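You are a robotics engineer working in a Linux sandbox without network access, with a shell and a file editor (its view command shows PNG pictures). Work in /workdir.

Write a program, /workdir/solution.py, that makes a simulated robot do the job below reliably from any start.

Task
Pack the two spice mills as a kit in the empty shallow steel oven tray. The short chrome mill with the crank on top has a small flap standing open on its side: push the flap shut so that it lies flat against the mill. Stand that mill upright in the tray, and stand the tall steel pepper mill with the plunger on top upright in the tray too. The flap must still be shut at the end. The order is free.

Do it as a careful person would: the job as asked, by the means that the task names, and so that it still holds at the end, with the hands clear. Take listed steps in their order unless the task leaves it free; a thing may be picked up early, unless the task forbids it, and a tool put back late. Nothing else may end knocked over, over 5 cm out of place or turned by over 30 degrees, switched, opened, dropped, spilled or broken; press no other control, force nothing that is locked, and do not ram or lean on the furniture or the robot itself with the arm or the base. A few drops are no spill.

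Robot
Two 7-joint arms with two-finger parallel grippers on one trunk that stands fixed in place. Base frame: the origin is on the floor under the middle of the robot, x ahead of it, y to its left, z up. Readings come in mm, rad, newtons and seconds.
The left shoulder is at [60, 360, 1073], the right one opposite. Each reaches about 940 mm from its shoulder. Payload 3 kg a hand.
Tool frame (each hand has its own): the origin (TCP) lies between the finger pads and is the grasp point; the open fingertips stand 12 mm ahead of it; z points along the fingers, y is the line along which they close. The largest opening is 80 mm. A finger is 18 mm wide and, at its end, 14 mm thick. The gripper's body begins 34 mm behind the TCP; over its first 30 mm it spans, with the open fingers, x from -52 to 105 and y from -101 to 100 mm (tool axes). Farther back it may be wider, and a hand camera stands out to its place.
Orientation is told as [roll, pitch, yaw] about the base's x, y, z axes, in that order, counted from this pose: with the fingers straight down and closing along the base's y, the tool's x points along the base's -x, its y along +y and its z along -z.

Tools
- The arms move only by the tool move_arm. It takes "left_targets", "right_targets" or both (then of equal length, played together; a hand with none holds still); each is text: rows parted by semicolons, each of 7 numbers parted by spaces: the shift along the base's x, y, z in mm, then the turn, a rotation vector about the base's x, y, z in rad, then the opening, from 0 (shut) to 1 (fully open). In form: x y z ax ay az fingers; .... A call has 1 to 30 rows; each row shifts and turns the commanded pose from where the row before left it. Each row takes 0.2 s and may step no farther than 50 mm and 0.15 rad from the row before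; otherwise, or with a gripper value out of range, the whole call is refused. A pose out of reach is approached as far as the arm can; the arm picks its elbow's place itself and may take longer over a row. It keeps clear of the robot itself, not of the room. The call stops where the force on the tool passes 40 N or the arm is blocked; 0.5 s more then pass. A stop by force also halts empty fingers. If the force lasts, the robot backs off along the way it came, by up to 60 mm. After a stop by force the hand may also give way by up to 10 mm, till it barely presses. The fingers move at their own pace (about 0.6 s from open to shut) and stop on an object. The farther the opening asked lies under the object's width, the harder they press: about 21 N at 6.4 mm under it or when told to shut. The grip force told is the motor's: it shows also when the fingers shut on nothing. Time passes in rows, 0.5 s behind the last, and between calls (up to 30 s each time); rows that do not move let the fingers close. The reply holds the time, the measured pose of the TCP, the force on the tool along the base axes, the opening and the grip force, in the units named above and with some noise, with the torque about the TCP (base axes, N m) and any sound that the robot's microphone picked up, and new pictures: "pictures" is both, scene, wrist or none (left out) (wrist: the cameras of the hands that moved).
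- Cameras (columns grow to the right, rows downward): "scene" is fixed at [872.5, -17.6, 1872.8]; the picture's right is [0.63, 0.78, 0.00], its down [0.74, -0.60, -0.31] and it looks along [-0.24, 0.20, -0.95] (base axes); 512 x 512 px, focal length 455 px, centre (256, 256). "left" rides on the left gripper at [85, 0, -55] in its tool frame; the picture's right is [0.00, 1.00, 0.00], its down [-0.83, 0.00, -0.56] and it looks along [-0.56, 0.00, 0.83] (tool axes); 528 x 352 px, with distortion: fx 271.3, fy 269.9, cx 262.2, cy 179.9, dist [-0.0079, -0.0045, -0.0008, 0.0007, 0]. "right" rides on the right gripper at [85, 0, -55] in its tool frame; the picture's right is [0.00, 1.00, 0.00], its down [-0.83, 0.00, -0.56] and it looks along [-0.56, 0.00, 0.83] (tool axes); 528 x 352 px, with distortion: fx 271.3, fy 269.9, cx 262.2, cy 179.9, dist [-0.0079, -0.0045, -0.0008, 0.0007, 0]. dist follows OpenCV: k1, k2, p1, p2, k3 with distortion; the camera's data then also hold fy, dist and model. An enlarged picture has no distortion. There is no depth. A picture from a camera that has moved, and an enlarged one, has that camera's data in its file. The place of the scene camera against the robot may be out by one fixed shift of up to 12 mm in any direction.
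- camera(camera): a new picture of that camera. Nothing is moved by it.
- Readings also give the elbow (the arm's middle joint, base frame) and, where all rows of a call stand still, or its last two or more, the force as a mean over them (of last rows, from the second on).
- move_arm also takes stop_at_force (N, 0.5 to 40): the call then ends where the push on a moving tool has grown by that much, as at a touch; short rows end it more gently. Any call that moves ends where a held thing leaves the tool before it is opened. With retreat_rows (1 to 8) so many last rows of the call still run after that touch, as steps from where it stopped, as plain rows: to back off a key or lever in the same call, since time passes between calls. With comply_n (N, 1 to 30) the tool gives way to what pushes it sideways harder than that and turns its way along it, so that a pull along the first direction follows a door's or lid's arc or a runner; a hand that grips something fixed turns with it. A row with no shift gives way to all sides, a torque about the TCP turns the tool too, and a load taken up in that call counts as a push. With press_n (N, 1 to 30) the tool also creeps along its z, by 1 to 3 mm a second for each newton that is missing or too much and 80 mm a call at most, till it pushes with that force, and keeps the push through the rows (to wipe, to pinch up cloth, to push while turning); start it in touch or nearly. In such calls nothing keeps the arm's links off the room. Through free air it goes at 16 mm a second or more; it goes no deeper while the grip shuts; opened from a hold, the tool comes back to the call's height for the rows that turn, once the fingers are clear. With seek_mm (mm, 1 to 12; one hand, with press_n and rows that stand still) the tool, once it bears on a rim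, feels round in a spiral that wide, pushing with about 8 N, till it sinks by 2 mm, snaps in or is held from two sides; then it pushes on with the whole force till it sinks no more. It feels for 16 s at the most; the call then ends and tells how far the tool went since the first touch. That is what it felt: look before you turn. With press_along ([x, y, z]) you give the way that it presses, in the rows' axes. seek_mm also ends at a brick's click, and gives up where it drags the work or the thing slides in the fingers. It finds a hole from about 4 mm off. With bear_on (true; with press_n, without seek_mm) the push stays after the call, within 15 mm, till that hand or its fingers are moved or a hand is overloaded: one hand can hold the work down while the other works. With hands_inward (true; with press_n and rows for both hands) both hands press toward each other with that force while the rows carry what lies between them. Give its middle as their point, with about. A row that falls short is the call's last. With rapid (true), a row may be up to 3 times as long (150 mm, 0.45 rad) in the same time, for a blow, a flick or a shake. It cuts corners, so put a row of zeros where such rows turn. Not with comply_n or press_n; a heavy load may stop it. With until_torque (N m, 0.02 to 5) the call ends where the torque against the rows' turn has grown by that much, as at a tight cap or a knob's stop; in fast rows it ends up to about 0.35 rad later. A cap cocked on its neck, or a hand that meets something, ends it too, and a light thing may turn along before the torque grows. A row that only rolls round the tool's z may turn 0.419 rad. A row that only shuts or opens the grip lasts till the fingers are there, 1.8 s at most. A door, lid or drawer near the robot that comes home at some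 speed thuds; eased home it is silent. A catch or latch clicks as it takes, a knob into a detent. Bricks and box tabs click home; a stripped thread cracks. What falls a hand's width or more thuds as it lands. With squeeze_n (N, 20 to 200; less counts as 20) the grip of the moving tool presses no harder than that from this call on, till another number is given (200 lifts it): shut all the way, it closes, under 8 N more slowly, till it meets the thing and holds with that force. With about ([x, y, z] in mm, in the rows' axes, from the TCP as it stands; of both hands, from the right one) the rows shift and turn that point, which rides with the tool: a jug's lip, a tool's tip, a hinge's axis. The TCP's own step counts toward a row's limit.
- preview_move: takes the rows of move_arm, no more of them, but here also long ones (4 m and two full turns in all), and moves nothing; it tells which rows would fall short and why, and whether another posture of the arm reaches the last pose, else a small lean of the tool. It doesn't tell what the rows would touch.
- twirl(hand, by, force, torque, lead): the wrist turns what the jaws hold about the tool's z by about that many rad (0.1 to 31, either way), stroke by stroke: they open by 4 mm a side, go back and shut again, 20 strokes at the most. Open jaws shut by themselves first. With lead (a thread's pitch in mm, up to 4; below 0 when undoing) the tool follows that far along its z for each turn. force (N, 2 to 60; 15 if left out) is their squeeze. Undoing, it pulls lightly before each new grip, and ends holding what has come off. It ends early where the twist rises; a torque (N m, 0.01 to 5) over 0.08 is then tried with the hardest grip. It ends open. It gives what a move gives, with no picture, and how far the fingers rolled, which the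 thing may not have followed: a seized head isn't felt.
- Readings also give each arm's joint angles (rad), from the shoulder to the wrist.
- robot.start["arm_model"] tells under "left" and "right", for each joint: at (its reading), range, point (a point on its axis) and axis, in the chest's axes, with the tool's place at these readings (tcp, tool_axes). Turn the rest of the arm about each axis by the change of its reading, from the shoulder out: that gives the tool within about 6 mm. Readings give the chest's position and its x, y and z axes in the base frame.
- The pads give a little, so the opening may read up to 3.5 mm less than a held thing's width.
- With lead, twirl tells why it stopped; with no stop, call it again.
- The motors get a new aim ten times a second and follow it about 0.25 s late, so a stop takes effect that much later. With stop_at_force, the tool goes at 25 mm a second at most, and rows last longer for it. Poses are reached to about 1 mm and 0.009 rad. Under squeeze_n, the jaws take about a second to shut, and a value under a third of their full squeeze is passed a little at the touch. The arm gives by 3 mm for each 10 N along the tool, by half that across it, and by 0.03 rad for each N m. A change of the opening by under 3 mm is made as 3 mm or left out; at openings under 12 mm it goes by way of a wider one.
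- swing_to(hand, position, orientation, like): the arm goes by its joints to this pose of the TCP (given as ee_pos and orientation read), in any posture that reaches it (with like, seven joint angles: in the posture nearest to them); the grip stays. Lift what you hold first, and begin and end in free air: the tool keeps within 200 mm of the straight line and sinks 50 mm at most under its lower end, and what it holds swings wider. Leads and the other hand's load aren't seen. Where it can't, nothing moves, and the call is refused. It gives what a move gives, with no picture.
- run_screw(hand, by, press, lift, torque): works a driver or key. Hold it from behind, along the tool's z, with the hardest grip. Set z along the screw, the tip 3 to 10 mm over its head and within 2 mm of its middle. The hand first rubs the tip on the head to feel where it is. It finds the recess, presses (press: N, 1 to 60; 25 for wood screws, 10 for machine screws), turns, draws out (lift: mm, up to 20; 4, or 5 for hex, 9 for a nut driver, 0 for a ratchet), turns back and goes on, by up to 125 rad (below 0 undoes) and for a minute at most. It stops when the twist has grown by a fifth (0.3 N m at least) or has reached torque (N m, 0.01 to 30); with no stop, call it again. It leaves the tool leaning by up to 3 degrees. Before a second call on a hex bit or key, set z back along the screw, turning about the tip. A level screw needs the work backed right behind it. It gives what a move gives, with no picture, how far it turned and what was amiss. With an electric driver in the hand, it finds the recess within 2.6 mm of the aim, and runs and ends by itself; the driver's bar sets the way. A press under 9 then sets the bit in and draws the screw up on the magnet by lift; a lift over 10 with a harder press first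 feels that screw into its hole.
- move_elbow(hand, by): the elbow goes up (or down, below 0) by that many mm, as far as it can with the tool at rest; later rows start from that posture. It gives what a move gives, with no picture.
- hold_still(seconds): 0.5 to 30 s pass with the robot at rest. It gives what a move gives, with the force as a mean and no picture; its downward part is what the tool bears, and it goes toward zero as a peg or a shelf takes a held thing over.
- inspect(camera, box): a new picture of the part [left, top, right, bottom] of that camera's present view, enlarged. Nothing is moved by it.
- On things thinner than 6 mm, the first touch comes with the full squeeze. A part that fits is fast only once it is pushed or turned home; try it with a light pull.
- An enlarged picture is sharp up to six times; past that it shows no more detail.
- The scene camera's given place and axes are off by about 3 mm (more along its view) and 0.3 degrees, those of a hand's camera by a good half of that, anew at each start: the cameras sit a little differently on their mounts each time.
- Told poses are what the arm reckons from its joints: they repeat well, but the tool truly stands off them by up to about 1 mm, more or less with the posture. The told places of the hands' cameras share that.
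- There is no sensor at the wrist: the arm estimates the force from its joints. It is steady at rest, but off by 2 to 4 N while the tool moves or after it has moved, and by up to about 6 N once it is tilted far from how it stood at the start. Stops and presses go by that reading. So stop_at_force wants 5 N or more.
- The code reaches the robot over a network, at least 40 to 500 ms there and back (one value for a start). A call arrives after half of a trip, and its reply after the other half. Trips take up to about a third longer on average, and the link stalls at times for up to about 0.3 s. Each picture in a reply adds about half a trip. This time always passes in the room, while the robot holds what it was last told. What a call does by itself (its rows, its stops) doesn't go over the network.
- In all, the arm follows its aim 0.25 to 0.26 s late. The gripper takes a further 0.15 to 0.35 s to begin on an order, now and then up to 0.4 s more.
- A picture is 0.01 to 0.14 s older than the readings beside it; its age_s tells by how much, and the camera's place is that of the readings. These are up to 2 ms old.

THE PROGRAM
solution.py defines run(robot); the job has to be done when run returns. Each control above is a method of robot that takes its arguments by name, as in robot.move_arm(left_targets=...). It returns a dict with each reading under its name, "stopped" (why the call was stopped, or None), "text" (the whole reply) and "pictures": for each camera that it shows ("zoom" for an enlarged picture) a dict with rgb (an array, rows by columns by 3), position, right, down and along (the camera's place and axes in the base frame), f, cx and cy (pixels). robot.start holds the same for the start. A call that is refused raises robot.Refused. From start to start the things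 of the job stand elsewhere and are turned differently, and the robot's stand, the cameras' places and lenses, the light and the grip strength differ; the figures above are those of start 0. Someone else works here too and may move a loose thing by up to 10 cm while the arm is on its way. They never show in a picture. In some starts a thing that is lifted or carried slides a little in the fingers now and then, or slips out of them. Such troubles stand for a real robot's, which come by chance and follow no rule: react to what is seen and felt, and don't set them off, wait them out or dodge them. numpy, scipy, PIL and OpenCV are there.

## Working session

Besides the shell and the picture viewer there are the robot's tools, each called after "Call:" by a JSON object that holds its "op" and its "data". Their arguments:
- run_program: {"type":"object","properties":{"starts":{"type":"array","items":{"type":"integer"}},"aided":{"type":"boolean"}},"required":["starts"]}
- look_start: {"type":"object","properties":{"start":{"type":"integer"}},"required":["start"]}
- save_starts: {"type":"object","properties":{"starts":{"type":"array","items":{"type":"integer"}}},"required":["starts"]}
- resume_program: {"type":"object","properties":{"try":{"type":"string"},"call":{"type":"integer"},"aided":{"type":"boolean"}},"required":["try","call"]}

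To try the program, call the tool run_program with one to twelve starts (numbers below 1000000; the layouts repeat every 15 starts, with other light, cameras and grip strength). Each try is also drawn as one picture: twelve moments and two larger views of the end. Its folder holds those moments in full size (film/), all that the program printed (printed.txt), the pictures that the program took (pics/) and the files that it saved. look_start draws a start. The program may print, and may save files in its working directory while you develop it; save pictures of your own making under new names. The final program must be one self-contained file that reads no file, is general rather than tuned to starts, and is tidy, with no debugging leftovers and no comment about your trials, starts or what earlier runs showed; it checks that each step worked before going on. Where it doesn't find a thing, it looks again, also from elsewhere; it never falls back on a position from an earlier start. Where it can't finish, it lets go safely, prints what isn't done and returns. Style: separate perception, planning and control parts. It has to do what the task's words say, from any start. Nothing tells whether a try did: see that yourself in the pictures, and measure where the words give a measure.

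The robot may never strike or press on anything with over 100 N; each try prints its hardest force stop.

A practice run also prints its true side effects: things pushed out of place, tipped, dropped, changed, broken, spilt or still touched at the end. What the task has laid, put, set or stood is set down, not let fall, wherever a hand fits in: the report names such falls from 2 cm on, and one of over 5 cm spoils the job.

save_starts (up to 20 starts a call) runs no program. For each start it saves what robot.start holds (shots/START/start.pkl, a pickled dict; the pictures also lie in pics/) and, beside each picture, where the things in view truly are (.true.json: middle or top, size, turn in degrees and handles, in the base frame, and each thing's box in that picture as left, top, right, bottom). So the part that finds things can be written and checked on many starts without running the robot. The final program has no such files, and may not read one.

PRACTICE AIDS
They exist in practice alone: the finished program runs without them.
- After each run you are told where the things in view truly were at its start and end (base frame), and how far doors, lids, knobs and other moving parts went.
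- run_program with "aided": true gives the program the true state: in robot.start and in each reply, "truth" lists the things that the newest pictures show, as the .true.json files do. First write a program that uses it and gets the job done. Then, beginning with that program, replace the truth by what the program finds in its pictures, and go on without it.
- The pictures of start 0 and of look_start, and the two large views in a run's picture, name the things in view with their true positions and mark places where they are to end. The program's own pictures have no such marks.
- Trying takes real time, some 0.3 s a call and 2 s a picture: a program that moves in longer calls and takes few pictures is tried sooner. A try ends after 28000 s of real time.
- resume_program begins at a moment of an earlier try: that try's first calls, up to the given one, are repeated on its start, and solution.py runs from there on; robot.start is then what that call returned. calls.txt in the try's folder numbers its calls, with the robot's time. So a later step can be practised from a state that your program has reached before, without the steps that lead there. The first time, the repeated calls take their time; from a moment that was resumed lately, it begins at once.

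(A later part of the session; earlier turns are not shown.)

```bash
cd /workdir && sed -n 380,760p solution.py
```

```text
    else:
        fit.choose(fit.spun(12, 4), 20, 2)
        fit.choose(fit.spun(3, 1), 2, 1)
    fit.choose([fit.thing], 1.5, 0.5)
    return fit.result(proof)


def sinking(view, mill):
    """How far below its expected place a held mill is seen from close above, or None where it isn't seen."""
    fit = Fit([view], Head(mill.foot, mill.axes, mill))
    fit.choose([fit.thing.moved(-drop * UP) for drop in range(-4, 48, 2)], 14, 1)
    fit.choose([fit.thing.tipped(lean).moved(-drop * UP) for lean in lattice(0.16, 0.08) for drop in (-4, 0, 4)], 3, 1)
    fit.choose([fit.thing.moved(-drop * UP) for drop in range(-2, 3)], 1, 0.5)
    head = fit.result(PROOF_TO_FOLLOW)
    return head and mill.foot[2] - head.foot[2]


class Eyes:
    """Takes the pictures and finds the things in them."""

    def __init__(self, robot):
        self.robot = robot

    def look(self, *cameras):
        return {camera: View(self.robot.camera(camera=camera)['pictures'][camera]) for camera in cameras}

    def _enlarged(self, camera, view, mill):
        middle = mill.world(UP * mill.HEIGHT * 0.55)
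        if view.scale(middle) > 1.5:
            return view
        box = view.project(middle) + 115 * view.scale(middle) * np.array([[-1], [1]])
        box = box.clip(0, view.size).astype(int).ravel().tolist()
        try:
            return View(self.robot.inspect(camera=camera, box=box)['pictures']['zoom'])
        except self.robot.Refused:
            return view

    def confirm(self, views, guess, proof=PROOF_TO_FOLLOW):
        """The thing as a closer look shows it near the guess, or None."""
        close = [self._enlarged(camera, view, guess) if isinstance(guess, Mill) else view
                 for camera, view in views.items() if view.shows(guess.corners()).mean() > 0.45]
        return fit_standing(close, guess, proof) if close else None

    def tray(self, views, centre, reach, proof):
        variants = [Tray(centre).moved(spin=angle) for angle in angles(0, 174, 6)]
        guess = next(candidates(views.values(), variants, reach, 8), None)
        return guess and self.confirm(views, guess, proof)

    def mill(self, views, kind, centre, reach, tray, others):
        """Searches for a standing mill of that kind within `reach` of the centre, apart from robot and other mills."""
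        guesses = (guess for guess in candidates(views.values(), [kind(centre)], reach, 4)
                   if apart(guess.foot, 0) > ROBOT_RADIUS
                   and all(apart(guess.foot, other.foot) > 40 for other in others))
        for _, guess in zip(range(7), guesses):
            mill = self.confirm(views, kind(tray.ground(guess.foot)) if tray else guess, PROOF_TO_FIND)
            if mill:
                return mill
        return None


# ---------------------------------------------------------------- planning

class Chain:
    """Kinematics and bulk of one arm. All methods work on batches of postures."""

    HAND = [((0, y, z), r) for y in (-84, -42, 0, 42, 84) for z, r in ((-53, 21), (-85, 26))] + [
        ((-36, 0, -54), 19), ((-36, 0, -72), 19), ((94, 0, -63), 22), ((55, 0, -82), 12),
        ((0, 48, 2), 13), ((0, -48, 2), 13), ((0, 55, -22), 15), ((0, -55, -22), 15)]

    def __init__(self, start, name):
        model = start['arm_model'][name]
        chest, origin = np.array(start['chest axes']).T, np.array(start['chest position'])
        self.zero = np.array(model['at'])
        self.low, self.high = np.array(model['range']).T
        self.points = np.array(model['point']) @ chest.T + origin
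        self.axes = unit(np.array(model['axis']) @ chest.T)
        self.tcp = chest @ model['tcp'] + origin
        self.tool = Rotation.from_matrix(chest @ np.array(model['tool_axes']).T).as_matrix()
        self.skew = np.cross(np.eye(3), self.axes[:, None])
        self.shoulder = self.points[1]

        elbow, wrist, ahead = self.points[3], self.points[5], self.tool[:, 2]
        forearm = self.axes[4] * np.sign(self.axes[4] @ (wrist - elbow))
        offset = (self.tcp - wrist) - ahead * (ahead @ (self.tcp - wrist))
        housing = unit(np.cross(ahead, offset))
        balls = [(2, elbow + k * self.axes[3], 68) for k in (-45, 45)]
        balls += [(4, wrist + a * forearm + b * housing, r) for a, b, r in (
            (-290, 0, 62), (-230, 0, 62), (-180, 35, 55), (-130, 80, 40), (-70, 88, 42),
            (0, 78, 56), (0, 30, 58))]
        balls += [(5, wrist, 52), (5, wrist + offset / 2, 50)]
        balls += [(5, self.tcp - back * ahead, 48) for back in (135, 170, 205, 245)]
        balls += [(6, self.tcp + self.tool @ (x, 70, -124), 22) for x in (-14, 14)]
        self.is_hand = np.arange(len(balls) + len(self.HAND)) >= len(balls)
        balls += [(6, self.tcp + self.tool @ centre, r) for centre, r in self.HAND]
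        self.link, self.centres, self.radii = (np.array(column) for column in zip(*balls))

    def _links(self, q):
        d = (q - self.zero)[..., None, None]
        joints = np.eye(3) + np.sin(d) * self.skew + (1 - np.cos(d)) * (self.skew @ self.skew)
        turns, shifts = [np.eye(3)], [0.0]
        for i, point in enumerate(self.points):
            shifts.append(shifts[-1] + (turns[-1] @ (point - joints[:, i] @ point)[..., None])[..., 0])
            turns.append(turns[-1] @ joints[:, i])
        return np.stack(turns[1:], 1), np.stack(shifts[1:], 1)

    def pose(self, q):
        """TCP, tool axes and Jacobian (metres, radians)."""
        turns, shifts = self._links(q)
        tcp = turns[:, 6] @ self.tcp + shifts[:, 6]
        axes = (turns @ self.axes[..., None])[..., 0]
        points = (turns @ self.points[..., None])[..., 0] + shifts
        columns = np.concatenate([np.cross(axes, tcp[:, None] - points) / 1000, axes], 2)
        return tcp, turns[:, 6] @ self.tool, columns.swapaxes(1, 2)

    def balls(self, q):
        turns, shifts = self._links(q)
        return np.concatenate([self.centres[self.link == i] @ turns[:, i].swapaxes(1, 2) + shifts[:, i, None]
                               for i in np.unique(self.link)], 1)

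    def solve(self, q, tcp, axes, rounds):
        """Least joint motion to the pose, as the robot does it. Gives postures and their ease (0: missed)."""
        for done in range(rounds + 1):
            at, tool, jac = self.pose(q)
            error = np.concatenate([(tcp - at) / 1000, turn_between(tool, axes)], 1)
            gram = jac @ jac.swapaxes(1, 2)
            if done < rounds:
                step = (jac.swapaxes(1, 2) @ np.linalg.solve(gram + 1e-4 * np.eye(6), error[..., None]))[..., 0]
                q = np.clip(q + step / np.abs(2 * step).max(1, keepdims=True).clip(1), self.low, self.high)
        reached = (np.linalg.norm(error[:, :3], axis=1) < 0.002) & (np.linalg.norm(error[:, 3:], axis=1) < 0.01)
        limits = np.minimum(q - self.low, self.high - q).min(1) / 0.3
        agility = np.sqrt(np.linalg.det(gram).clip(0)) / 0.035
        return q, np.where(reached, np.minimum(limits, agility), 0.0)


def side_axes(heading, tilt):
    """Tool axes for fingers that point along `heading`, dipped by `tilt`, with the camera on top."""
    z = level(heading) * math.cos(tilt) - UP * math.sin(tilt)
    y = level(heading - math.pi / 2)
    return np.stack([np.cross(y, z), y, z], -1)


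def camera_pose(eye, target):
    """TCP and tool axes that put the hand camera at `eye`, looking at `target`, fingers on the far side."""
    along = unit(target - eye)
    right = unit(np.cross(UP, along))
    axes = np.column_stack([right, np.cross(along, right), along]) @ HAND_CAMERA_AXES
    return eye - axes @ HAND_CAMERA_AT, axes


def posts_of(mills):
    return np.array([post for mill in mills for post in mill.posts()])


def gap_to_posts(centres, radii, posts):
    """Least gap between balls (..., n, 3) and upright posts given as rows of x, y, top, radius."""
    if not len(posts):
        return np.full(centres.shape[:-2], np.inf)
    posts = np.asarray(posts)
    d = centres[..., None, :] - posts[:, :3]
    aside, above = np.hypot(d[..., 0], d[..., 1]) - posts[:, 3], d[..., 2]
    return (np.hypot(aside.clip(0), above.clip(0)) - radii[:, None]).min((-1, -2))


@dataclass
class Pick:
    arm: str
    posture: np.ndarray
    heading: float
    flap_side: int
    score: float


class Planner:
    """Chooses arm, posture and headings so that a whole pick and place stays easy and clear."""

    CLUTTER = 45.0
    HOVER = 290.0
    LIFT = 42.0
    SHORT = 4.0
    RETREAT = ((55.0, 0.0), (30.0, 70.0))
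    GOOD = 0.3

    def __init__(self, start, facing):
        self.chains = {name: Chain(start, name) for name in ARMS}
        self.facing = facing
        self.blocked = []
        self.random = np.random.default_rng(0)
        self.trunk = [(*chain.shoulder[:2], chain.shoulder[2] + 70, 135) for chain in self.chains.values()]

    def grip_point(self, mill, foot, heading):
        return foot + UP * mill.GRIP - self.SHORT * side_axes(heading, mill.TILT)[..., 2]

    def approach(self, mill, foot, heading):
        """The TCP's three stations on the way to a grip: high behind the mill, lower, and right before it."""
        grip, ahead = self.grip_point(mill, foot, heading), level(heading)
        back = grip - 85 * ahead
        return back + UP * (self.HOVER - mill.GRIP), back + UP * 70, grip - 55 * ahead

    def _trace(self, arm, q, path, posts, own=()):
        """Follows straight legs through (tcp, axes) poses. Gives the last postures and the worst margins (1: ample)."""
        chain = self.chains[arm]
        margin, links = np.ones(len(q)), ~chain.is_hand
        for goal, axes in path:
            tcp, tool, _ = chain.pose(q)
            twist = turn_between(tool, axes)
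            length = max(np.linalg.norm(goal - tcp, axis=1).max() / 40, np.linalg.norm(twist, axis=1).max() / 0.2)
            for share in np.linspace(0, 1, int(length) + 2)[1:]:
                q, ease = chain.solve(q, tcp + share * (goal - tcp), turn(share * twist) @ tool, 2)
                balls = chain.balls(q)
                height = (balls[:, links, 2] - chain.radii[links]).min(1) - COUNTER_Z
                margin = np.min([margin, ease, (height - self.CLUTTER) / 20,
                                 gap_to_posts(balls, chain.radii, posts) / 35,
                                 gap_to_posts(balls[:, links], chain.radii[links], own) / 35,
                                 gap_to_posts(balls[:, 4:], chain.radii[4:], self.trunk) / 25], axis=0)
        return q, margin

    def _from_behind(self, heading):
        """Cost of reaching in from the far side, where the clutter stands."""
        off = np.abs(wrap(heading - self.facing))
        return 0.05 * off + 1.5 * (off - math.radians(95)).clip(0)

    def _headings(self, arm, mill, tray):
        """Rows of heading, the side of the tool's y on which a flap then is (0: neither) and cost.

        A crank mill whose flap can't be met squarely is taken with the flap ahead, to be shut in the tray.
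        """
        if isinstance(mill, CrankMill):
            rows = [(mill.yaw + side * (math.pi / 2 + skew), side, 0.9 * skew)
                    for side in (-1, 1) for skew in angles(0, 24, 12)]
            if not tray.holds(mill):
                rows += [(mill.yaw + angle, 0, 0.9) for angle in angles(-36, 36, 18)]
        else:
            rows = [(self.facing + angle, 0, 0.0) for angle in angles(-105, 105, 15)]
        rows = np.array(rows)
        for pick in self.blocked:
            rows[:, 2] += 0.8 * (pick.arm == arm) * (np.abs(wrap(rows[:, 0] - pick.heading)) < 0.15)
        return rows[self._from_behind(rows[:, 0]) < 0.9]

    def _spots(self, tray, others):
        """Places well inside the tray and their costs: the way is to stay free for a mill that is yet to come."""
        local = np.array([(x, y, tray.FLOOR) for x in (-76, -60, 60, 76) for y in (-34, 0, 34)])
        spots = tray.world(local)
        cost = np.abs(local[:, 1]) / 400 + (np.abs(local[:, 0]) - 60) / 150
        if len(others) and tray.inset(others[0, :3]) < 0:
            distance = apart(spots, others[0, :3] - 300 * level(self.facing))
            cost += (distance.max() - distance) / 300
        return spots, cost

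    def _grips(self, arm, now, mill, tray, others):
        """The best postures to grip in, with their hover postures, headings, flap sides, margins and costs."""
        chain = self.chains[arm]
        options = self._headings(arm, mill, tray)
        heading, side, cost = np.repeat(options, 1500 // len(options), axis=0).T
        grip, axes = self.grip_point(mill, mill.foot, heading), side_axes(heading, mill.TILT)
        q, ease = chain.solve(self.random.uniform(chain.low, chain.high, (len(heading), 7)), grip, axes, 25)
        easy = np.flatnonzero(ease > self.GOOD)
        if not len(easy):
            return None
        keep = easy[np.unique(np.c_[np.round(q / 0.25), heading][easy], axis=0, return_index=True)[1]]
        q, heading, side, cost, grip, axes = (a[keep] for a in (q, heading, side, cost, grip, axes))
        path = [(point, axes) for point in (grip, *self.approach(mill, mill.foot, heading)[::-1])]
        hover, margin = self._trace(arm, q, path, others, mill.posts())
        cost = cost + self._from_behind(heading) + 0.02 * np.abs(hover - now).sum(1)
        best = [i for i in np.argsort(cost - margin) if margin[i] > self.GOOD][:14]
        return [a[best] for a in (q, hover, heading, side, margin, cost)] if best else None

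    def _carries(self, arm, q, heading, mill, tray, others):
        """For each gripping posture: the best spot and heading to set the mill down, their margin and cost."""
        spots, spot_cost = self._spots(tray, others)
        ends = self.facing + angles(-105, 105, 15)
        i, j, k = np.indices((len(q), len(spots), len(ends))).reshape(3, -1)
        end, spot, swing = ends[k], spots[j], wrap(ends[k] - heading[i])
        axes, grip = side_axes(end, mill.TILT), self.grip_point(mill, spot, end)
        lifted = self.grip_point(mill, at_height(mill.foot, COUNTER_Z + self.LIFT), heading[i])
        hover, _, front = self.approach(mill, spot, end)
        path = [(lifted, side_axes(heading[i], mill.TILT)), (grip + UP * (self.LIFT - tray.FLOOR), axes),
                (grip, axes), (front, axes), (hover, axes)]
        margin = self._trace(arm, q[i], path, others)[1]
        own = mill.posts()
        for share in np.linspace(0, 1, 15)[1:]:
            swung = (own[:, :3] - mill.foot) @ turn(-share * swing[:, None] * UP)
            carried = (mill.foot + share * (spot - mill.foot))[:, None] + swung * (1, 1, 0)
            margin = np.minimum(margin, gap_to_posts(carried, own[:, 3], others) / 25)
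        cost = spot_cost[j] + self._from_behind(end) + 0.08 * np.abs(swing) + 9 * (np.abs(swing) > 2.6)
        merit = (margin - cost - 9 * (margin < self.GOOD)).reshape(len(q), -1)
        best = merit.argmax(1) + np.arange(len(q)) * merit.shape[1]
        return spot[best], end[best], margin[best], cost[best]

    def pick(self, postures, mill, tray, others):
        """How to take a mill so that it can also be put in the tray, or None."""
        found, others = [], posts_of(others)
        for arm, now in postures.items():
            distance = np.linalg.norm(mill.foot - self.chains[arm].shoulder)
            grips = self._grips(arm, now, mill, tray, others) if distance < 980 else None
            if grips is None:
                continue
            q, hover, heading, side, margin, cost = grips
            if not tray.holds(mill):
                _, _, onward, extra = self._carries(arm, q, heading, mill, tray, others)
                cost = cost + np.where(onward > self.GOOD, extra, 2)
                margin = np.minimum(margin, onward)
            merit = margin - cost - distance / 1200
            i = merit.argmax()
            found.append(Pick(arm, hover[i], wrap(heading[i]), int(side[i]), merit[i]))
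        return max(found, key=lambda pick: pick.score, default=None)

    def place(self, arm, posture, heading, mill, tray, others):
        """The spot in the tray and the heading there for a mill that is held, or None."""
        best = self._carries(arm, posture[None], np.array([heading]), mill, tray, posts_of(others))
        spot, end, margin, _ = (a[0] for a in best)
        return (spot, end) if margin > self.GOOD / 2 else None

    def viewpoint(self, arm, eye, target):
        """An elbow-up posture with the hand camera at `eye`, looking at `target`, or None."""
        chain = self.chains[arm]
        tcp, axes = camera_pose(eye, target)
        swivel, roll = (a.ravel() for a in np.meshgrid([-0.3, 0, 0.3], [-2.5, -0.8, 0.9]))
        seeds = np.tile([0, -0.4, 0, 2.1, 0, 1.4, 0], (len(roll), 1))
        seeds[:, 0] = bearing(tcp - chain.shoulder) * np.sign(chain.axes[0, 2]) + swivel
        seeds[:, 6] = roll
        q, ease = chain.solve(seeds.clip(chain.low, chain.high), tcp, axes, 30)
        score = ease.clip(0, 1) - 0.2 * np.abs(q[:, 2]) - 0.1 * np.abs(q[:, 4])
        return q[score.argmax()] if ease[score.argmax()] > self.GOOD else None

    def rest(self, arm, centre):
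        """A posture drawn back and outward, from which the hand camera overlooks the work."""
        shoulder = self.chains[arm].shoulder
        for outward in np.radians([50, 35, 20, 0]):
            eye = shoulder + 330 * level(self.facing + np.sign(shoulder[1]) * outward)
            posture = self.viewpoint(arm, np.array([*eye[:2], COUNTER_Z + 470]), centre)
            if posture is not None:
                return posture
        return self.chains[arm].zero

    def transit(self, arm, now, goal):
        """Postures that lead from `now` to `goal` with the arm above everything that stands on the counter."""
        chain = self.chains[arm]
        legs = int(np.abs(goal - now).max() / 0.9) + 1
        q = now + np.arange(1, legs + 1)[:, None] / legs * (goal - now)
        for _ in range(3):
            tcp, axes, _ = chain.pose(q)
            lack = (COUNTER_Z + self.HOVER - (chain.balls(q)[..., 2] - chain.radii)[:, 4:].min(1)).clip(0)
            q = chain.solve(q, tcp + lack[:, None] * UP, axes, 4)[0]
        return [*q[:-1], goal]


# ---------------------------------------------------------------- control

class Arm:
    """Moves one arm and keeps its latest readings."""

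    def __init__(self, robot, name, planner):
        self.robot, self.name, self.planner = robot, name, planner
        self.chain = planner.chains[name]
        self.opening = 1.0
        self._read(robot.start)

    def _read(self, reply):
        self.tcp = np.array(reply[f'{self.name}_ee_pos'], float)
        self.axes = Rotation.from_euler('xyz', reply[f'{self.name}_orientation']).as_matrix() @ TOOL_DOWN
        self.posture = np.array(reply[f'{self.name}_joint angles'], float)
        self.gap = reply[f'{self.name}_finger_gap']
        self.stopped = reply['stopped']

    @property
    def heading(self):
        return bearing(self.axes[:, 2])

    def _play(self, rows, **options):
        for first in range(0, len(rows), 30):
            text = '; '.join(' '.join(f'{value:.4f}' for value in row) for row in rows[first:first + 30])
            self._read(self.robot.move_arm(**{f'{self.name}_targets': text}, **options))
            if self.stopped:
                return False
        return True

    def move(self, tcp, axes=None, step=35.0, **options):
        """Goes straight to the pose, `step` mm a row. False where it was stopped or fell short."""
        shift = tcp - self.tcp
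        twist = turn_between(self.axes, self.axes if axes is None else axes)
        count = int(max(np.linalg.norm(shift) / step, np.linalg.norm(twist) / min(0.14, step / 200 + 0.02))) + 1
```

```bash
cd /workdir && sed -n 760,1073p solution.py
```

```text
        count = int(max(np.linalg.norm(shift) / step, np.linalg.norm(twist) / min(0.14, step / 200 + 0.02))) + 1
        done = self._play([[*shift / count, *twist / count, self.opening]] * count, **options)
        return done and np.linalg.norm(self.tcp - tcp) < 6

    def jaws(self, *openings):
        """Takes the jaws through the openings and lets them settle."""
        self.opening = openings[-1]
        self._play([[0.0] * 6 + [value] for value in (*openings, self.opening, self.opening)])

    def swing(self, goal):
        """Goes by the joints to a posture in free air. False where it didn't get there."""
        if np.abs(self.posture - goal).max() < 0.05:
            return True
        for q in self.planner.transit(self.name, self.posture, goal):
            tcp, axes, _ = (a[0] for a in self.chain.pose(q[None]))
            orientation = Rotation.from_matrix(axes @ TOOL_DOWN).as_euler('xyz')
            try:
                self._read(self.robot.swing_to(hand=self.name, position=tcp.tolist(),
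                                               orientation=orientation.tolist(), like=q.tolist()))
            except self.robot.Refused:
                continue
            if self.stopped:
                return False
        return np.abs(self.posture - goal).max() < 0.35

    def rise(self):
        if self.tcp[2] < COUNTER_Z + self.planner.HOVER - 10:
            self.move(at_height(self.tcp, COUNTER_Z + self.planner.HOVER + 5))


class Setback(Exception):
    """A step didn't work out. The job goes on from a new look."""


def require(condition, trouble):
    if not condition:
        raise Setback(trouble)


class Transfer:
    """One go at a mill: reach it, shut its flap, grip it, carry it to the tray and stand it there."""

    LEG = 55.0
    PAST_FLAP = 10.5
    MOST_SLIDE = 18.0

    def __init__(self, eyes, planner, arm, pick, mill, tray, others):
        self.eyes, self.planner, self.arm, self.pick = eyes, planner, arm, pick
        self.mill, self.tray, self.others = mill, tray, others
        self.way_out = []
        self.gripped = None
        self.in_air = False
        self.slide = 0.0
        self.camera_error = 0.0

    def run(self):
        try:
            self._reach()
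            self._take()
            if not self.tray.holds(self.mill):
                self._carry()
        finally:
            self._let_go()

    # looking

    def _view(self):
        return self.eyes.look(self.arm.name)[self.arm.name]

    def _sight(self, leeway):
        """Finds the standing mill anew with the hand's own camera or, where that is unsure, with all of them."""
        mill = (self.eyes.confirm(self.eyes.look(self.arm.name), self.mill)
                or self.eyes.confirm(self.eyes.look(*CAMERAS), self.mill))
        require(mill and apart(mill.foot, self.mill.foot) < leeway
                and abs(wrap(mill.yaw - self.mill.yaw)) < math.radians(11), 'it is not where it was seen')
        self.mill = mill

    def _others_moved(self, views, own):
        """Follows the other mill. One that is hidden counts as unmoved."""
        before = self.others
        self.others = [self.eyes.confirm(views, other)
                       or self.eyes.mill(views, type(other), other.foot, 140, self.tray, [own]) or other
                       for other in before]
        return any(apart(a.foot, b.foot) > 20 for a, b in zip(before, self.others))

    def _tray_moved(self, views):
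        before = self.tray
        self.tray = self.eyes.tray(views, before.foot, 190, PROOF_TO_FOLLOW) or before
        return apart(before.foot, self.tray.foot) > 12 or abs(math.sin(before.yaw - self.tray.yaw)) > 0.1

    def _hanging(self):
        """Where the held mill is now."""
        tcp, axes = self.gripped
        rotation = self.arm.axes @ axes.T
        foot = self.arm.tcp + rotation @ (self.mill.foot - tcp) - self.slide * UP
        return replace(self.mill, foot=foot, axes=rotation @ self.mill.axes)

    def _clearance(self):
        foot = self._hanging().foot
        return foot[2] - self.tray.ground(foot)[2]

    def _holding(self):
        return self.arm.gap > self.mill.WIDTH - 12

    def _measure_slide(self):
        """Looks how far the mill has slid down between the pads. False where it isn't seen there."""
        sunk = sinking(self._view(), self._hanging().moved(self.slide * UP)) if self._holding() else None
        if sunk is not None:
            self.slide = sunk - self.camera_error if sunk - self.camera_error > 3 else 0.0
        return sunk is not None

    # moving

    def _require_way(self, arrived):
        if not arrived:
            self.planner.blocked.append(self.pick)
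        require(arrived, 'the hand did not get there')

    def _reach(self):
        """Brings the open jaws before the mill, with a new look at each station."""
        arm, heading = self.arm, self.pick.heading
        axes = side_axes(heading, self.mill.TILT)
        self._require_way(arm.swing(self.pick.posture))
        self._sight(22)
        require(not self._others_moved(self.eyes.look(*CAMERAS), self.mill), 'the other mill was moved')
        for station, step in ((1, 30), (2, 20)):
            point = self.planner.approach(self.mill, self.mill.foot, heading)[station]
            self.way_out = [Planner.RETREAT[1]] * (station - 1)
            self._require_way(arm.move(point + self.PAST_FLAP * self.pick.flap_side * axes[:, 1], axes, step))
            self._sight(15)

    def _take(self):
        """Pushes the flap in with one finger, where there is one, and closes the jaws on the mill."""
        arm, heading = self.arm, self.pick.heading
        axes, grip = side_axes(heading, self.mill.TILT), self.planner.grip_point(self.mill, self.mill.foot, heading)
        path = [(grip, 12)]
        if self.pick.flap_side:
            outward = self.pick.flap_side * axes[:, 1]
            slant = level(heading) * math.cos(self.mill.yaw - heading)
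            path = [(grip + self.PAST_FLAP * outward + 42 * slant, 12), (grip - 7 * outward + 25 * slant, 3),
                    (grip + 1.7 * outward, 4)]
            self.mill = replace(self.mill, flap=0.0)
        self.way_out = Planner.RETREAT
        for point, step in path:
            self._require_way(arm.move(point, axes, step))
        arm.jaws(0.0)
        require(abs(arm.gap - self.mill.WIDTH) < 4, f'the jaws read {arm.gap:.0f} mm')
        sunk = sinking(self._view(), self.mill)
        require(sunk is not None, 'it is not seen between the fingers')
        self.gripped, self.camera_error = (arm.tcp, arm.axes), np.clip(sunk, -4, 4)

    def _carry(self):
        """Takes the mill to a place in the tray, following the tray if that is moved; failing that, back again."""
        place = None
        for _ in range(5):
            views = self.eyes.look(*CAMERAS)
            if not self._tray_moved(views) and place and self._lower():
                return
            self._others_moved(views, self._hanging())
            place = self.planner.place(self.arm.name, self.arm.posture, self.arm.heading, self._hanging(),
                                       self.tray, self.others)
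            if place is None:
                break
            self._travel(*place)
        if self.in_air:
            self._travel(self.mill.foot, self.pick.heading)
        raise Setback('no place for it was found in the tray')

    def _travel(self, foot, heading):
        """Carries the mill just above the rim, checking the hold after each leg and making up for any sliding."""
        arm, self.in_air = self.arm, True
        for _ in range(25):
            goal = self.planner.grip_point(self.mill, at_height(foot, COUNTER_Z + Planner.LIFT + self.slide), heading)
            swing = wrap(heading - arm.heading)
            legs = math.ceil(max(apart(goal, arm.tcp) / self.LEG, abs(swing) / 0.4, 1))
            if goal[2] - arm.tcp[2] > 5:
                done, legs = arm.move(at_height(arm.tcp, goal[2]), step=10), 0
            else:
                axes = side_axes(arm.heading + swing / legs, self.mill.TILT)
                done = arm.move(arm.tcp + (goal - arm.tcp) / legs, axes, 12)
            well = self._measure_slide() and self.slide < self.MOST_SLIDE
            require(self._holding(), 'it slipped out of the fingers')
            if done and legs == 1:
                return
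            require(done and well or self.tray.rim_under(self._hanging()), 'it does not sit well in the fingers')
        raise Setback('it could not be carried there')

    def _lower(self):
        """Sets the mill down by touch. False where it comes to rest on something higher than the ground."""
        for force in (7, 9, 12):
            before = self.arm.tcp
            self.arm.move(before - UP * (self._clearance() + 6), step=2, stop_at_force=force)
            firm = self.arm.stopped and before[2] - self.arm.tcp[2] < 3
            seen = self._measure_slide()
            rests = firm and not self.tray.rim_under(self._hanging()) and (self._clearance() < 10 or not seen)
            if rests or self._clearance() < 4 or not self._holding():
                self.in_air = False
                return True
        return False

    def _let_go(self):
        """Stands down what is held, opens the jaws and backs out at the height at which the hand passes the crank."""
        arm = self.arm
        if self.in_air and self._holding():
            self._lower()
        if arm.opening < 1:
            arm.jaws(0.75, 0.85, 1.0)
        if self.gripped:
            self.mill = replace(self._hanging(), foot=self.tray.ground(self._hanging().foot))
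            low = self.planner.grip_point(self.mill, self.mill.foot, arm.heading)[2]
            if arm.tcp[2] > low + 3:
                arm.move(at_height(arm.tcp, low), step=4, stop_at_force=10)
        for back, up in self.way_out:
            arm.move(arm.tcp - back * level(arm.heading) + up * UP, step=12 + up / 5)
        arm.rise()


class Job:
    """Looks, packs the next mill that isn't packed, and looks again, until both are seen to be."""

    ROUNDS, GOES_IN_A_ROW = 12, 4
    KINDS = (CrankMill, TallMill)

    def __init__(self, robot):
        scene = View(robot.start['pictures']['scene'])
        self.centre = scene.eye + scene.axes[2] * (COUNTER_Z - scene.eye[2]) / scene.axes[2, 2]
        self.eyes = Eyes(robot)
        self.planner = Planner(robot.start, bearing(self.centre))
        self.arms = {name: Arm(robot, name, self.planner) for name in ARMS}
        self.rests = {name: self.planner.rest(name, self.centre) for name in ARMS}
        self.last_seen = {}
        self.goes = dict.fromkeys(self.KINDS, 0)

    def run(self):
        for remaining in range(self.ROUNDS, -1, -1):
            tray, mills = self._survey()
            faults = self._faults(tray, mills)
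            if not (faults and tray and remaining and self._pack_next(tray, mills)):
                break
        print('Not done: ' + '; '.join(faults) if faults else 'Done: both mills stand in the tray, the flap is shut.')

    def _park(self):
        for name, arm in self.arms.items():
            arm.rise()
            arm.swing(self.rests[name])

    def _lookouts(self):
        """Parks the arms; then, each time it is asked for more, puts a hand camera over another part of the work."""
        self._park()
        yield
        for name, aside in (('left', 130), ('left', 380), ('right', -130), ('right', -380)):
            target = self.centre + aside * level(self.planner.facing + math.pi / 2)
            posture = self.planner.viewpoint(name, target - 240 * level(self.planner.facing) + 450 * UP, target)
            if posture is not None:
                self.arms[name].swing(posture)
                yield
                self._park()

    def _find(self, views, kind, tray, others):
        """Looks for a mill where it last was, then all over the counter."""
        last = self.last_seen.get(kind)
        return (last and self.eyes.confirm(views, kind(last.foot), PROOF_TO_FIND)
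                or self.eyes.mill(views, kind, self.centre, 590, tray, others))

    def _survey(self):
        """The tray (or None) and the mills that are found standing, by kind."""
        tray, mills = None, {}
        for _ in self._lookouts():
            views = self.eyes.look(*CAMERAS)
            tray = tray or self.eyes.tray(views, self.centre, 390, PROOF_TO_FIND)
            for kind in self.KINDS[::-1]:
                mill = mills.get(kind) or self._find(views, kind, tray, mills.values())
                if mill:
                    mills[kind] = self.last_seen[kind] = mill
            if tray and len(mills) == len(self.KINDS):
                break
        self._park()
        return tray, mills

    def _faults(self, tray, mills):
        faults = [] if tray else ['the tray was not found']
        for kind in self.KINDS:
            if kind not in mills:
                faults.append(f'the {kind.name} was not found standing')
                continue
            if mills[kind].flap_open:
                faults.append('the flap is open')
            if not (tray and tray.holds(mills[kind])):
                faults.append(f'the {kind.name} is not in the tray')
        return faults

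    def _pack_next(self, tray, mills):
        """Has a go at the first mill that needs it and can be reached. False where there is none."""
        self.planner.facing = bearing(tray.foot)
        for kind in sorted(self.KINDS, key=lambda kind: self.goes[kind] // self.GOES_IN_A_ROW):
            mill = mills.get(kind)
            if mill is None or tray.holds(mill) and not mill.flap_open:
                continue
            others = [other for other in self.last_seen.values() if other is not mill]
            pick = self.planner.pick({name: arm.posture for name, arm in self.arms.items()}, mill, tray, others)
            if pick:
                transfer = Transfer(self.eyes, self.planner, self.arms[pick.arm], pick, mill, tray, others)
                try:
                    transfer.run()
                except Setback as setback:
                    print(f'{kind.name}: {setback}; looking again.')
                self.last_seen[kind] = transfer.mill
                self.goes[kind] += 1
                return True
        return False


def run(robot):
    Job(robot).run()
```

```bash
cd /workdir && cat dev/summ.sh; d=$(ls -d */014_start56789 | head -1); echo $d; ls $d; cut -c1-220 $d/dbg.txt | head -120
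```

```text
cd /workdir; for d in runs/$1*; do echo "${d#runs/} slides: $(grep held $d/dbg.txt | awk '$4>0||$2=="False"{printf "%s%s ",$4,($2=="False"?"?":"")}') | NO:$(grep -c 'NO ' $d/dbg.txt) sv:$(grep -c SURVEY $d/dbg.txt) stops:$(grep -c STOP $d/dbg.txt) jaws:$(grep 'jaws [0-6]' $d/dbg.txt | awk '{printf "%s ",$3}') sc:$(grep ^Pick $d/dbg.txt | awk '{printf "%s ",$5}' | tr -d sc) $(grep PRINT $d/dbg.txt | grep -v Done: | cut -c7-)"; done
runs/014_start56789
calls.txt
dbg.txt
film
film.png
pics
printed.txt
solution.py
    fit [71. 83. 73.] Tray[671.1 -30.2 900. ] y86 
    fit [82. 64. 71.] TallMill[ 751.9 -211.2  900. ] y0 
    fit [76. 57. 56.] CrankMill[684.1 303.  900. ] y143 c-38 f40 
SURVEY (Tray[671.1 -30.2 900. ] y86, (TallMill[ 751.9 -211.2  900. ] y0, CrankMill[684.1 303.  900. ] y143 c-38 f40)) [7.3s]
Pick left h53 side-1 sc0.14 q[ -37.   -4.   87.  206. -128.  128. -118.] [3.9s]
    fit [70.] CrankMill[684.1 302.5 900. ] y143 c-38 f40 
    fit [81. 69.] TallMill[ 752.3 -210.5  900. ] y0 
  left move [ 622.5  238.6 1038.6] err 0.7 gap 79.9  
    fit [61.] CrankMill[684.1 301.5 900. ] y144 c-38 f40 
  left move [640.  261.1 968.1] err 0.5 gap 79.9  
    fit [63.] CrankMill[684.6 301.5 900. ] y143 c-38 f40 
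  left move [674.7 305.3 968.5] err 0.9 gap 79.9  
  left move [687.5 294.6 968.7] err 0.6 gap 79.9  
  left move [681.  299.  967.7] err 0.9 gap 79.9  
  left jaws 46.8 
    fit [80.] Head[686.6 301.  898. ] y143 
    fit [70. 69.] Tray[670.6 -29.6 900. ] y86 
    fit [85. 72.] TallMill[ 752.  -210.6  900. ] y0 
place ([674.3  30.3 904. ], 0.74) 
  left move [ 681.   299.4 1010.8] err 0.6 gap 46.8  
    fit [81.] Head[686.4 301.3 941. ] y143 
  held True slide 0 clear 43.0 
  left move [ 678.6  245.  1011.3] err 0.8 gap 46.8  
    fit [81.] Head[684.  246.8 941.5] y141 
  held True slide 0 clear 43.5 
  left move [ 677.1  190.  1010.4] err 1.0 gap 50.9  
    fit [63.] Head[674.3 204.8 916.3] y139 
  held True slide 24 clear 18.3 
  left move [677.  190.8 992.1] err 6.1 gap 47.3 STOP stopped in row 13 (left hand): the force on the tool changed by as much as was asked; the commanded pose now lies on the row's line, as far along as t 
    fit [74.] Head[671.6 182.5 908. ] y139 
  held True slide 14 clear 10.0 
  left move [676.7 189.9 987.8] err 11.7 gap 46.8 STOP stopped in row 6 (left hand): the force on the tool changed by as much as was asked; the commanded pose now lies on the row's line, as far along as th 
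    fit [74.] Head[671.4 182.2 902.6] y139 
  held True slide 15 clear 4.6 
  left move [676.4 189.4 987.7] err 10.6 gap 46.8 STOP stopped in row 5 (left hand): the force on the tool changed by as much as was asked; the commanded pose now lies on the row's line, as far along as th 
    fit [74.] Head[670.7 181.7 903.5] y139 
  held True slide 14 clear 5.5 
  left jaws 79.9 
  left move [676.9 190.5 968.8] err 0.5 gap 79.9  
  left move [640.7 149.3 968.5] err 0.4 gap 79.9  
  left move [ 620.8  127.1 1038. ] err 0.7 gap 79.9  
  left move [ 621.   126.9 1195.5] err 0.6 gap 79.9  
PRINT crank mill: it does not sit well in the fingers; looking again.
    fit [71. 80. 71.] Tray[671.1 -30.1 900. ] y86 
    fit [83. 66. 71.] TallMill[ 752.  -210.8  900. ] y0 
    fit [77. 56. 54.] CrankMill[666.6 195.4 900. ] y110 c-38 f0 
SURVEY (Tray[671.1 -30.1 900. ] y86, (TallMill[ 752.  -210.8  900. ] y0, CrankMill[666.6 195.4 900. ] y110 c-38 f0)) [5.5s]
Pick left h20 side-1 sc0.18 q[ -25.  -37.   66.  235. -140.   57. -124.] [5.5s]
    fit [66.] CrankMill[666.6 194.4 900. ] y111 c-38 f0 
    fit [83. 70.] TallMill[ 752.2 -210.7  900. ] y0 
  left move [ 579.5  173.3 1038.7] err 0.7 gap 79.9  
    fit [63.] CrankMill[666.6 193.4 900. ] y111 c-38 f0 
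  left move [607.5 184.  968.2] err 0.9 gap 79.9  
    fit [62.] CrankMill[666.6 193.9 900. ] y113 c-38 f0 
  left move [657.8 202.  967.8] err 0.8 gap 79.9  
  left move [665.  185.2 968.2] err 0.9 gap 79.9  
  left move [661.3 194.  968.7] err 1.2 gap 79.9  
  left jaws 46.8 
    fit [72.] Head[669.1 200.9 896.3] y113 
    fit [64. 69.] Tray[670.2 -29.4 900. ] y86 
    fit [83. 71.] TallMill[ 752.5 -210.5  900. ] y0 
place ([673.9  30.4 904. ], 0.22) 
  left move [ 661.7  194.5 1010.5] err 0.3 gap 46.8  
    fit [77.] Head[668.8 201.8 938.9] y113 
  held True slide 0 clear 41.5 
  left move [ 663.5  153.2 1010.5] err 0.3 gap 46.8  
    fit [72.] Head[670.7 160.4 938.8] y111 
  held True slide 0 clear 41.5 
  left move [ 666.2  111.4 1009.8] err 1.0 gap 46.8  
    fit [70.] Head[684.2 119.7 936.5] y110 
  held True slide 0 clear 40.8 
  left move [ 668.3   71.1 1010. ] err 0.6 gap 46.8  
    fit [70.] Head[685.   78.9 938.7] y108 
  held True slide 0 clear 37.0 
  left move [ 670.    30.  1011.2] err 0.9 gap 46.8  
    fit [70.] Head[687.4  36.8 937.9] y106 
  held True slide 0 clear 38.2 
    fit [54. 59.] Tray[670.8 -29.6 900. ] y86 
  left move [670.9  29.3 972.8] err 5.9 gap 46.8 STOP stopped in row 23 (left hand): the force on the tool changed by as much as was asked; the commanded pose now lies on the row's line, as far along as t 
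    fit [72.] Head[679.9  36.7 900.1] y106 
  held True slide 0 clear -0.2 
  left jaws 79.9 
  left move [617.   17.9 972.6] err 0.4 gap 79.9  
  left move [ 586.8   11.4 1042.8] err 0.9 gap 79.9  
  left move [ 588.2   10.8 1194.8] err 1.5 gap 79.9  
    fit [71. 72. 64.] Tray[670.9 -30.2 900. ] y86 
    fit [83. 64. 70.] TallMill[ 752.  -211.1  900. ] y0 
    fit [76. 62. 58.] CrankMill[676.1  28.7 904. ] y103 c-38 f5 
SURVEY (Tray[670.9 -30.2 900. ] y86, (TallMill[ 752.  -211.1  900. ] y0, CrankMill[676.1  28.7 904. ] y103 c-38 f5)) [5.7s]
Pick right h-18 side0 sc0.16 q[  52.   -8.  -14.  216. -182.   69. -107.] [6.6s]
    fit [65.] TallMill[ 747.  -209.6  900. ] y0 
    fit [77. 63.] CrankMill[675.   27.3 904. ] y103 c-38 f5 
  right move [ 661.9 -182.8 1103.4] err 0.6 gap 79.9  
    fit [67.] TallMill[ 747.5 -210.1  900. ] y0 
  right move [ 691.7 -191.4 1033.3] err 1.0 gap 79.9  
    fit [66.] TallMill[ 748.  -210.1  900. ] y0 
  right move [ 744.  -209.3 1032.5] err 0.7 gap 79.9  
  right jaws 51.8 
    fit [90.] Head[ 748.5 -211.1  899. ] y0 
    fit [58. 71.] Tray[671.2 -31.3 900. ] y86 
    fit [76. 62.] CrankMill[675.1  27.3 904. ] y103 c-38 f5 
place ([633.6 -89.1 904. ], -0.05) 
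  right move [ 744.3 -209.4 1074.6] err 0.6 gap 51.8  
    fit [88.] Head[ 748.8 -211.3  941. ] y0 
  held True slide 0 clear 42.0 
  right move [ 715.3 -178.9 1075.4] err 0.9 gap 51.8  
    fit [89.] Head[ 720.9 -180.9  941.8] y4 
  held True slide 0 clear 42.8 
  right move [ 686.5 -149.2 1075.2] err 0.4 gap 51.8  
    fit [89.] Head[ 692.1 -151.   941.6] y7 
  held True slide 0 clear 38.6 
  right move [ 658.8 -119.  1074.8] err 0.7 gap 51.8  
    fit [90.] Head[ 664.6 -119.5  941.2] y11 
  held True slide 0 clear 38.2 
  right move [ 629.3  -88.5 1075. ] err 0.6 gap 51.8  
    fit [87.] Head[636.3 -89.3 941.4] y15 
  held True slide 0 clear 38.4 
    fit [64. 60. 17.] Tray[671.1 -31.6 900. ] y86 
  right move [ 629.5  -88.3 1036.2] err 5.7 gap 51.8 STOP stopped in row 23 (right hand): the force on the tool changed by as much as was asked; the commanded pose now lies on the row's line, as far along as  
    fit [91.] Head[636.7 -88.7 902.7] y15 
```

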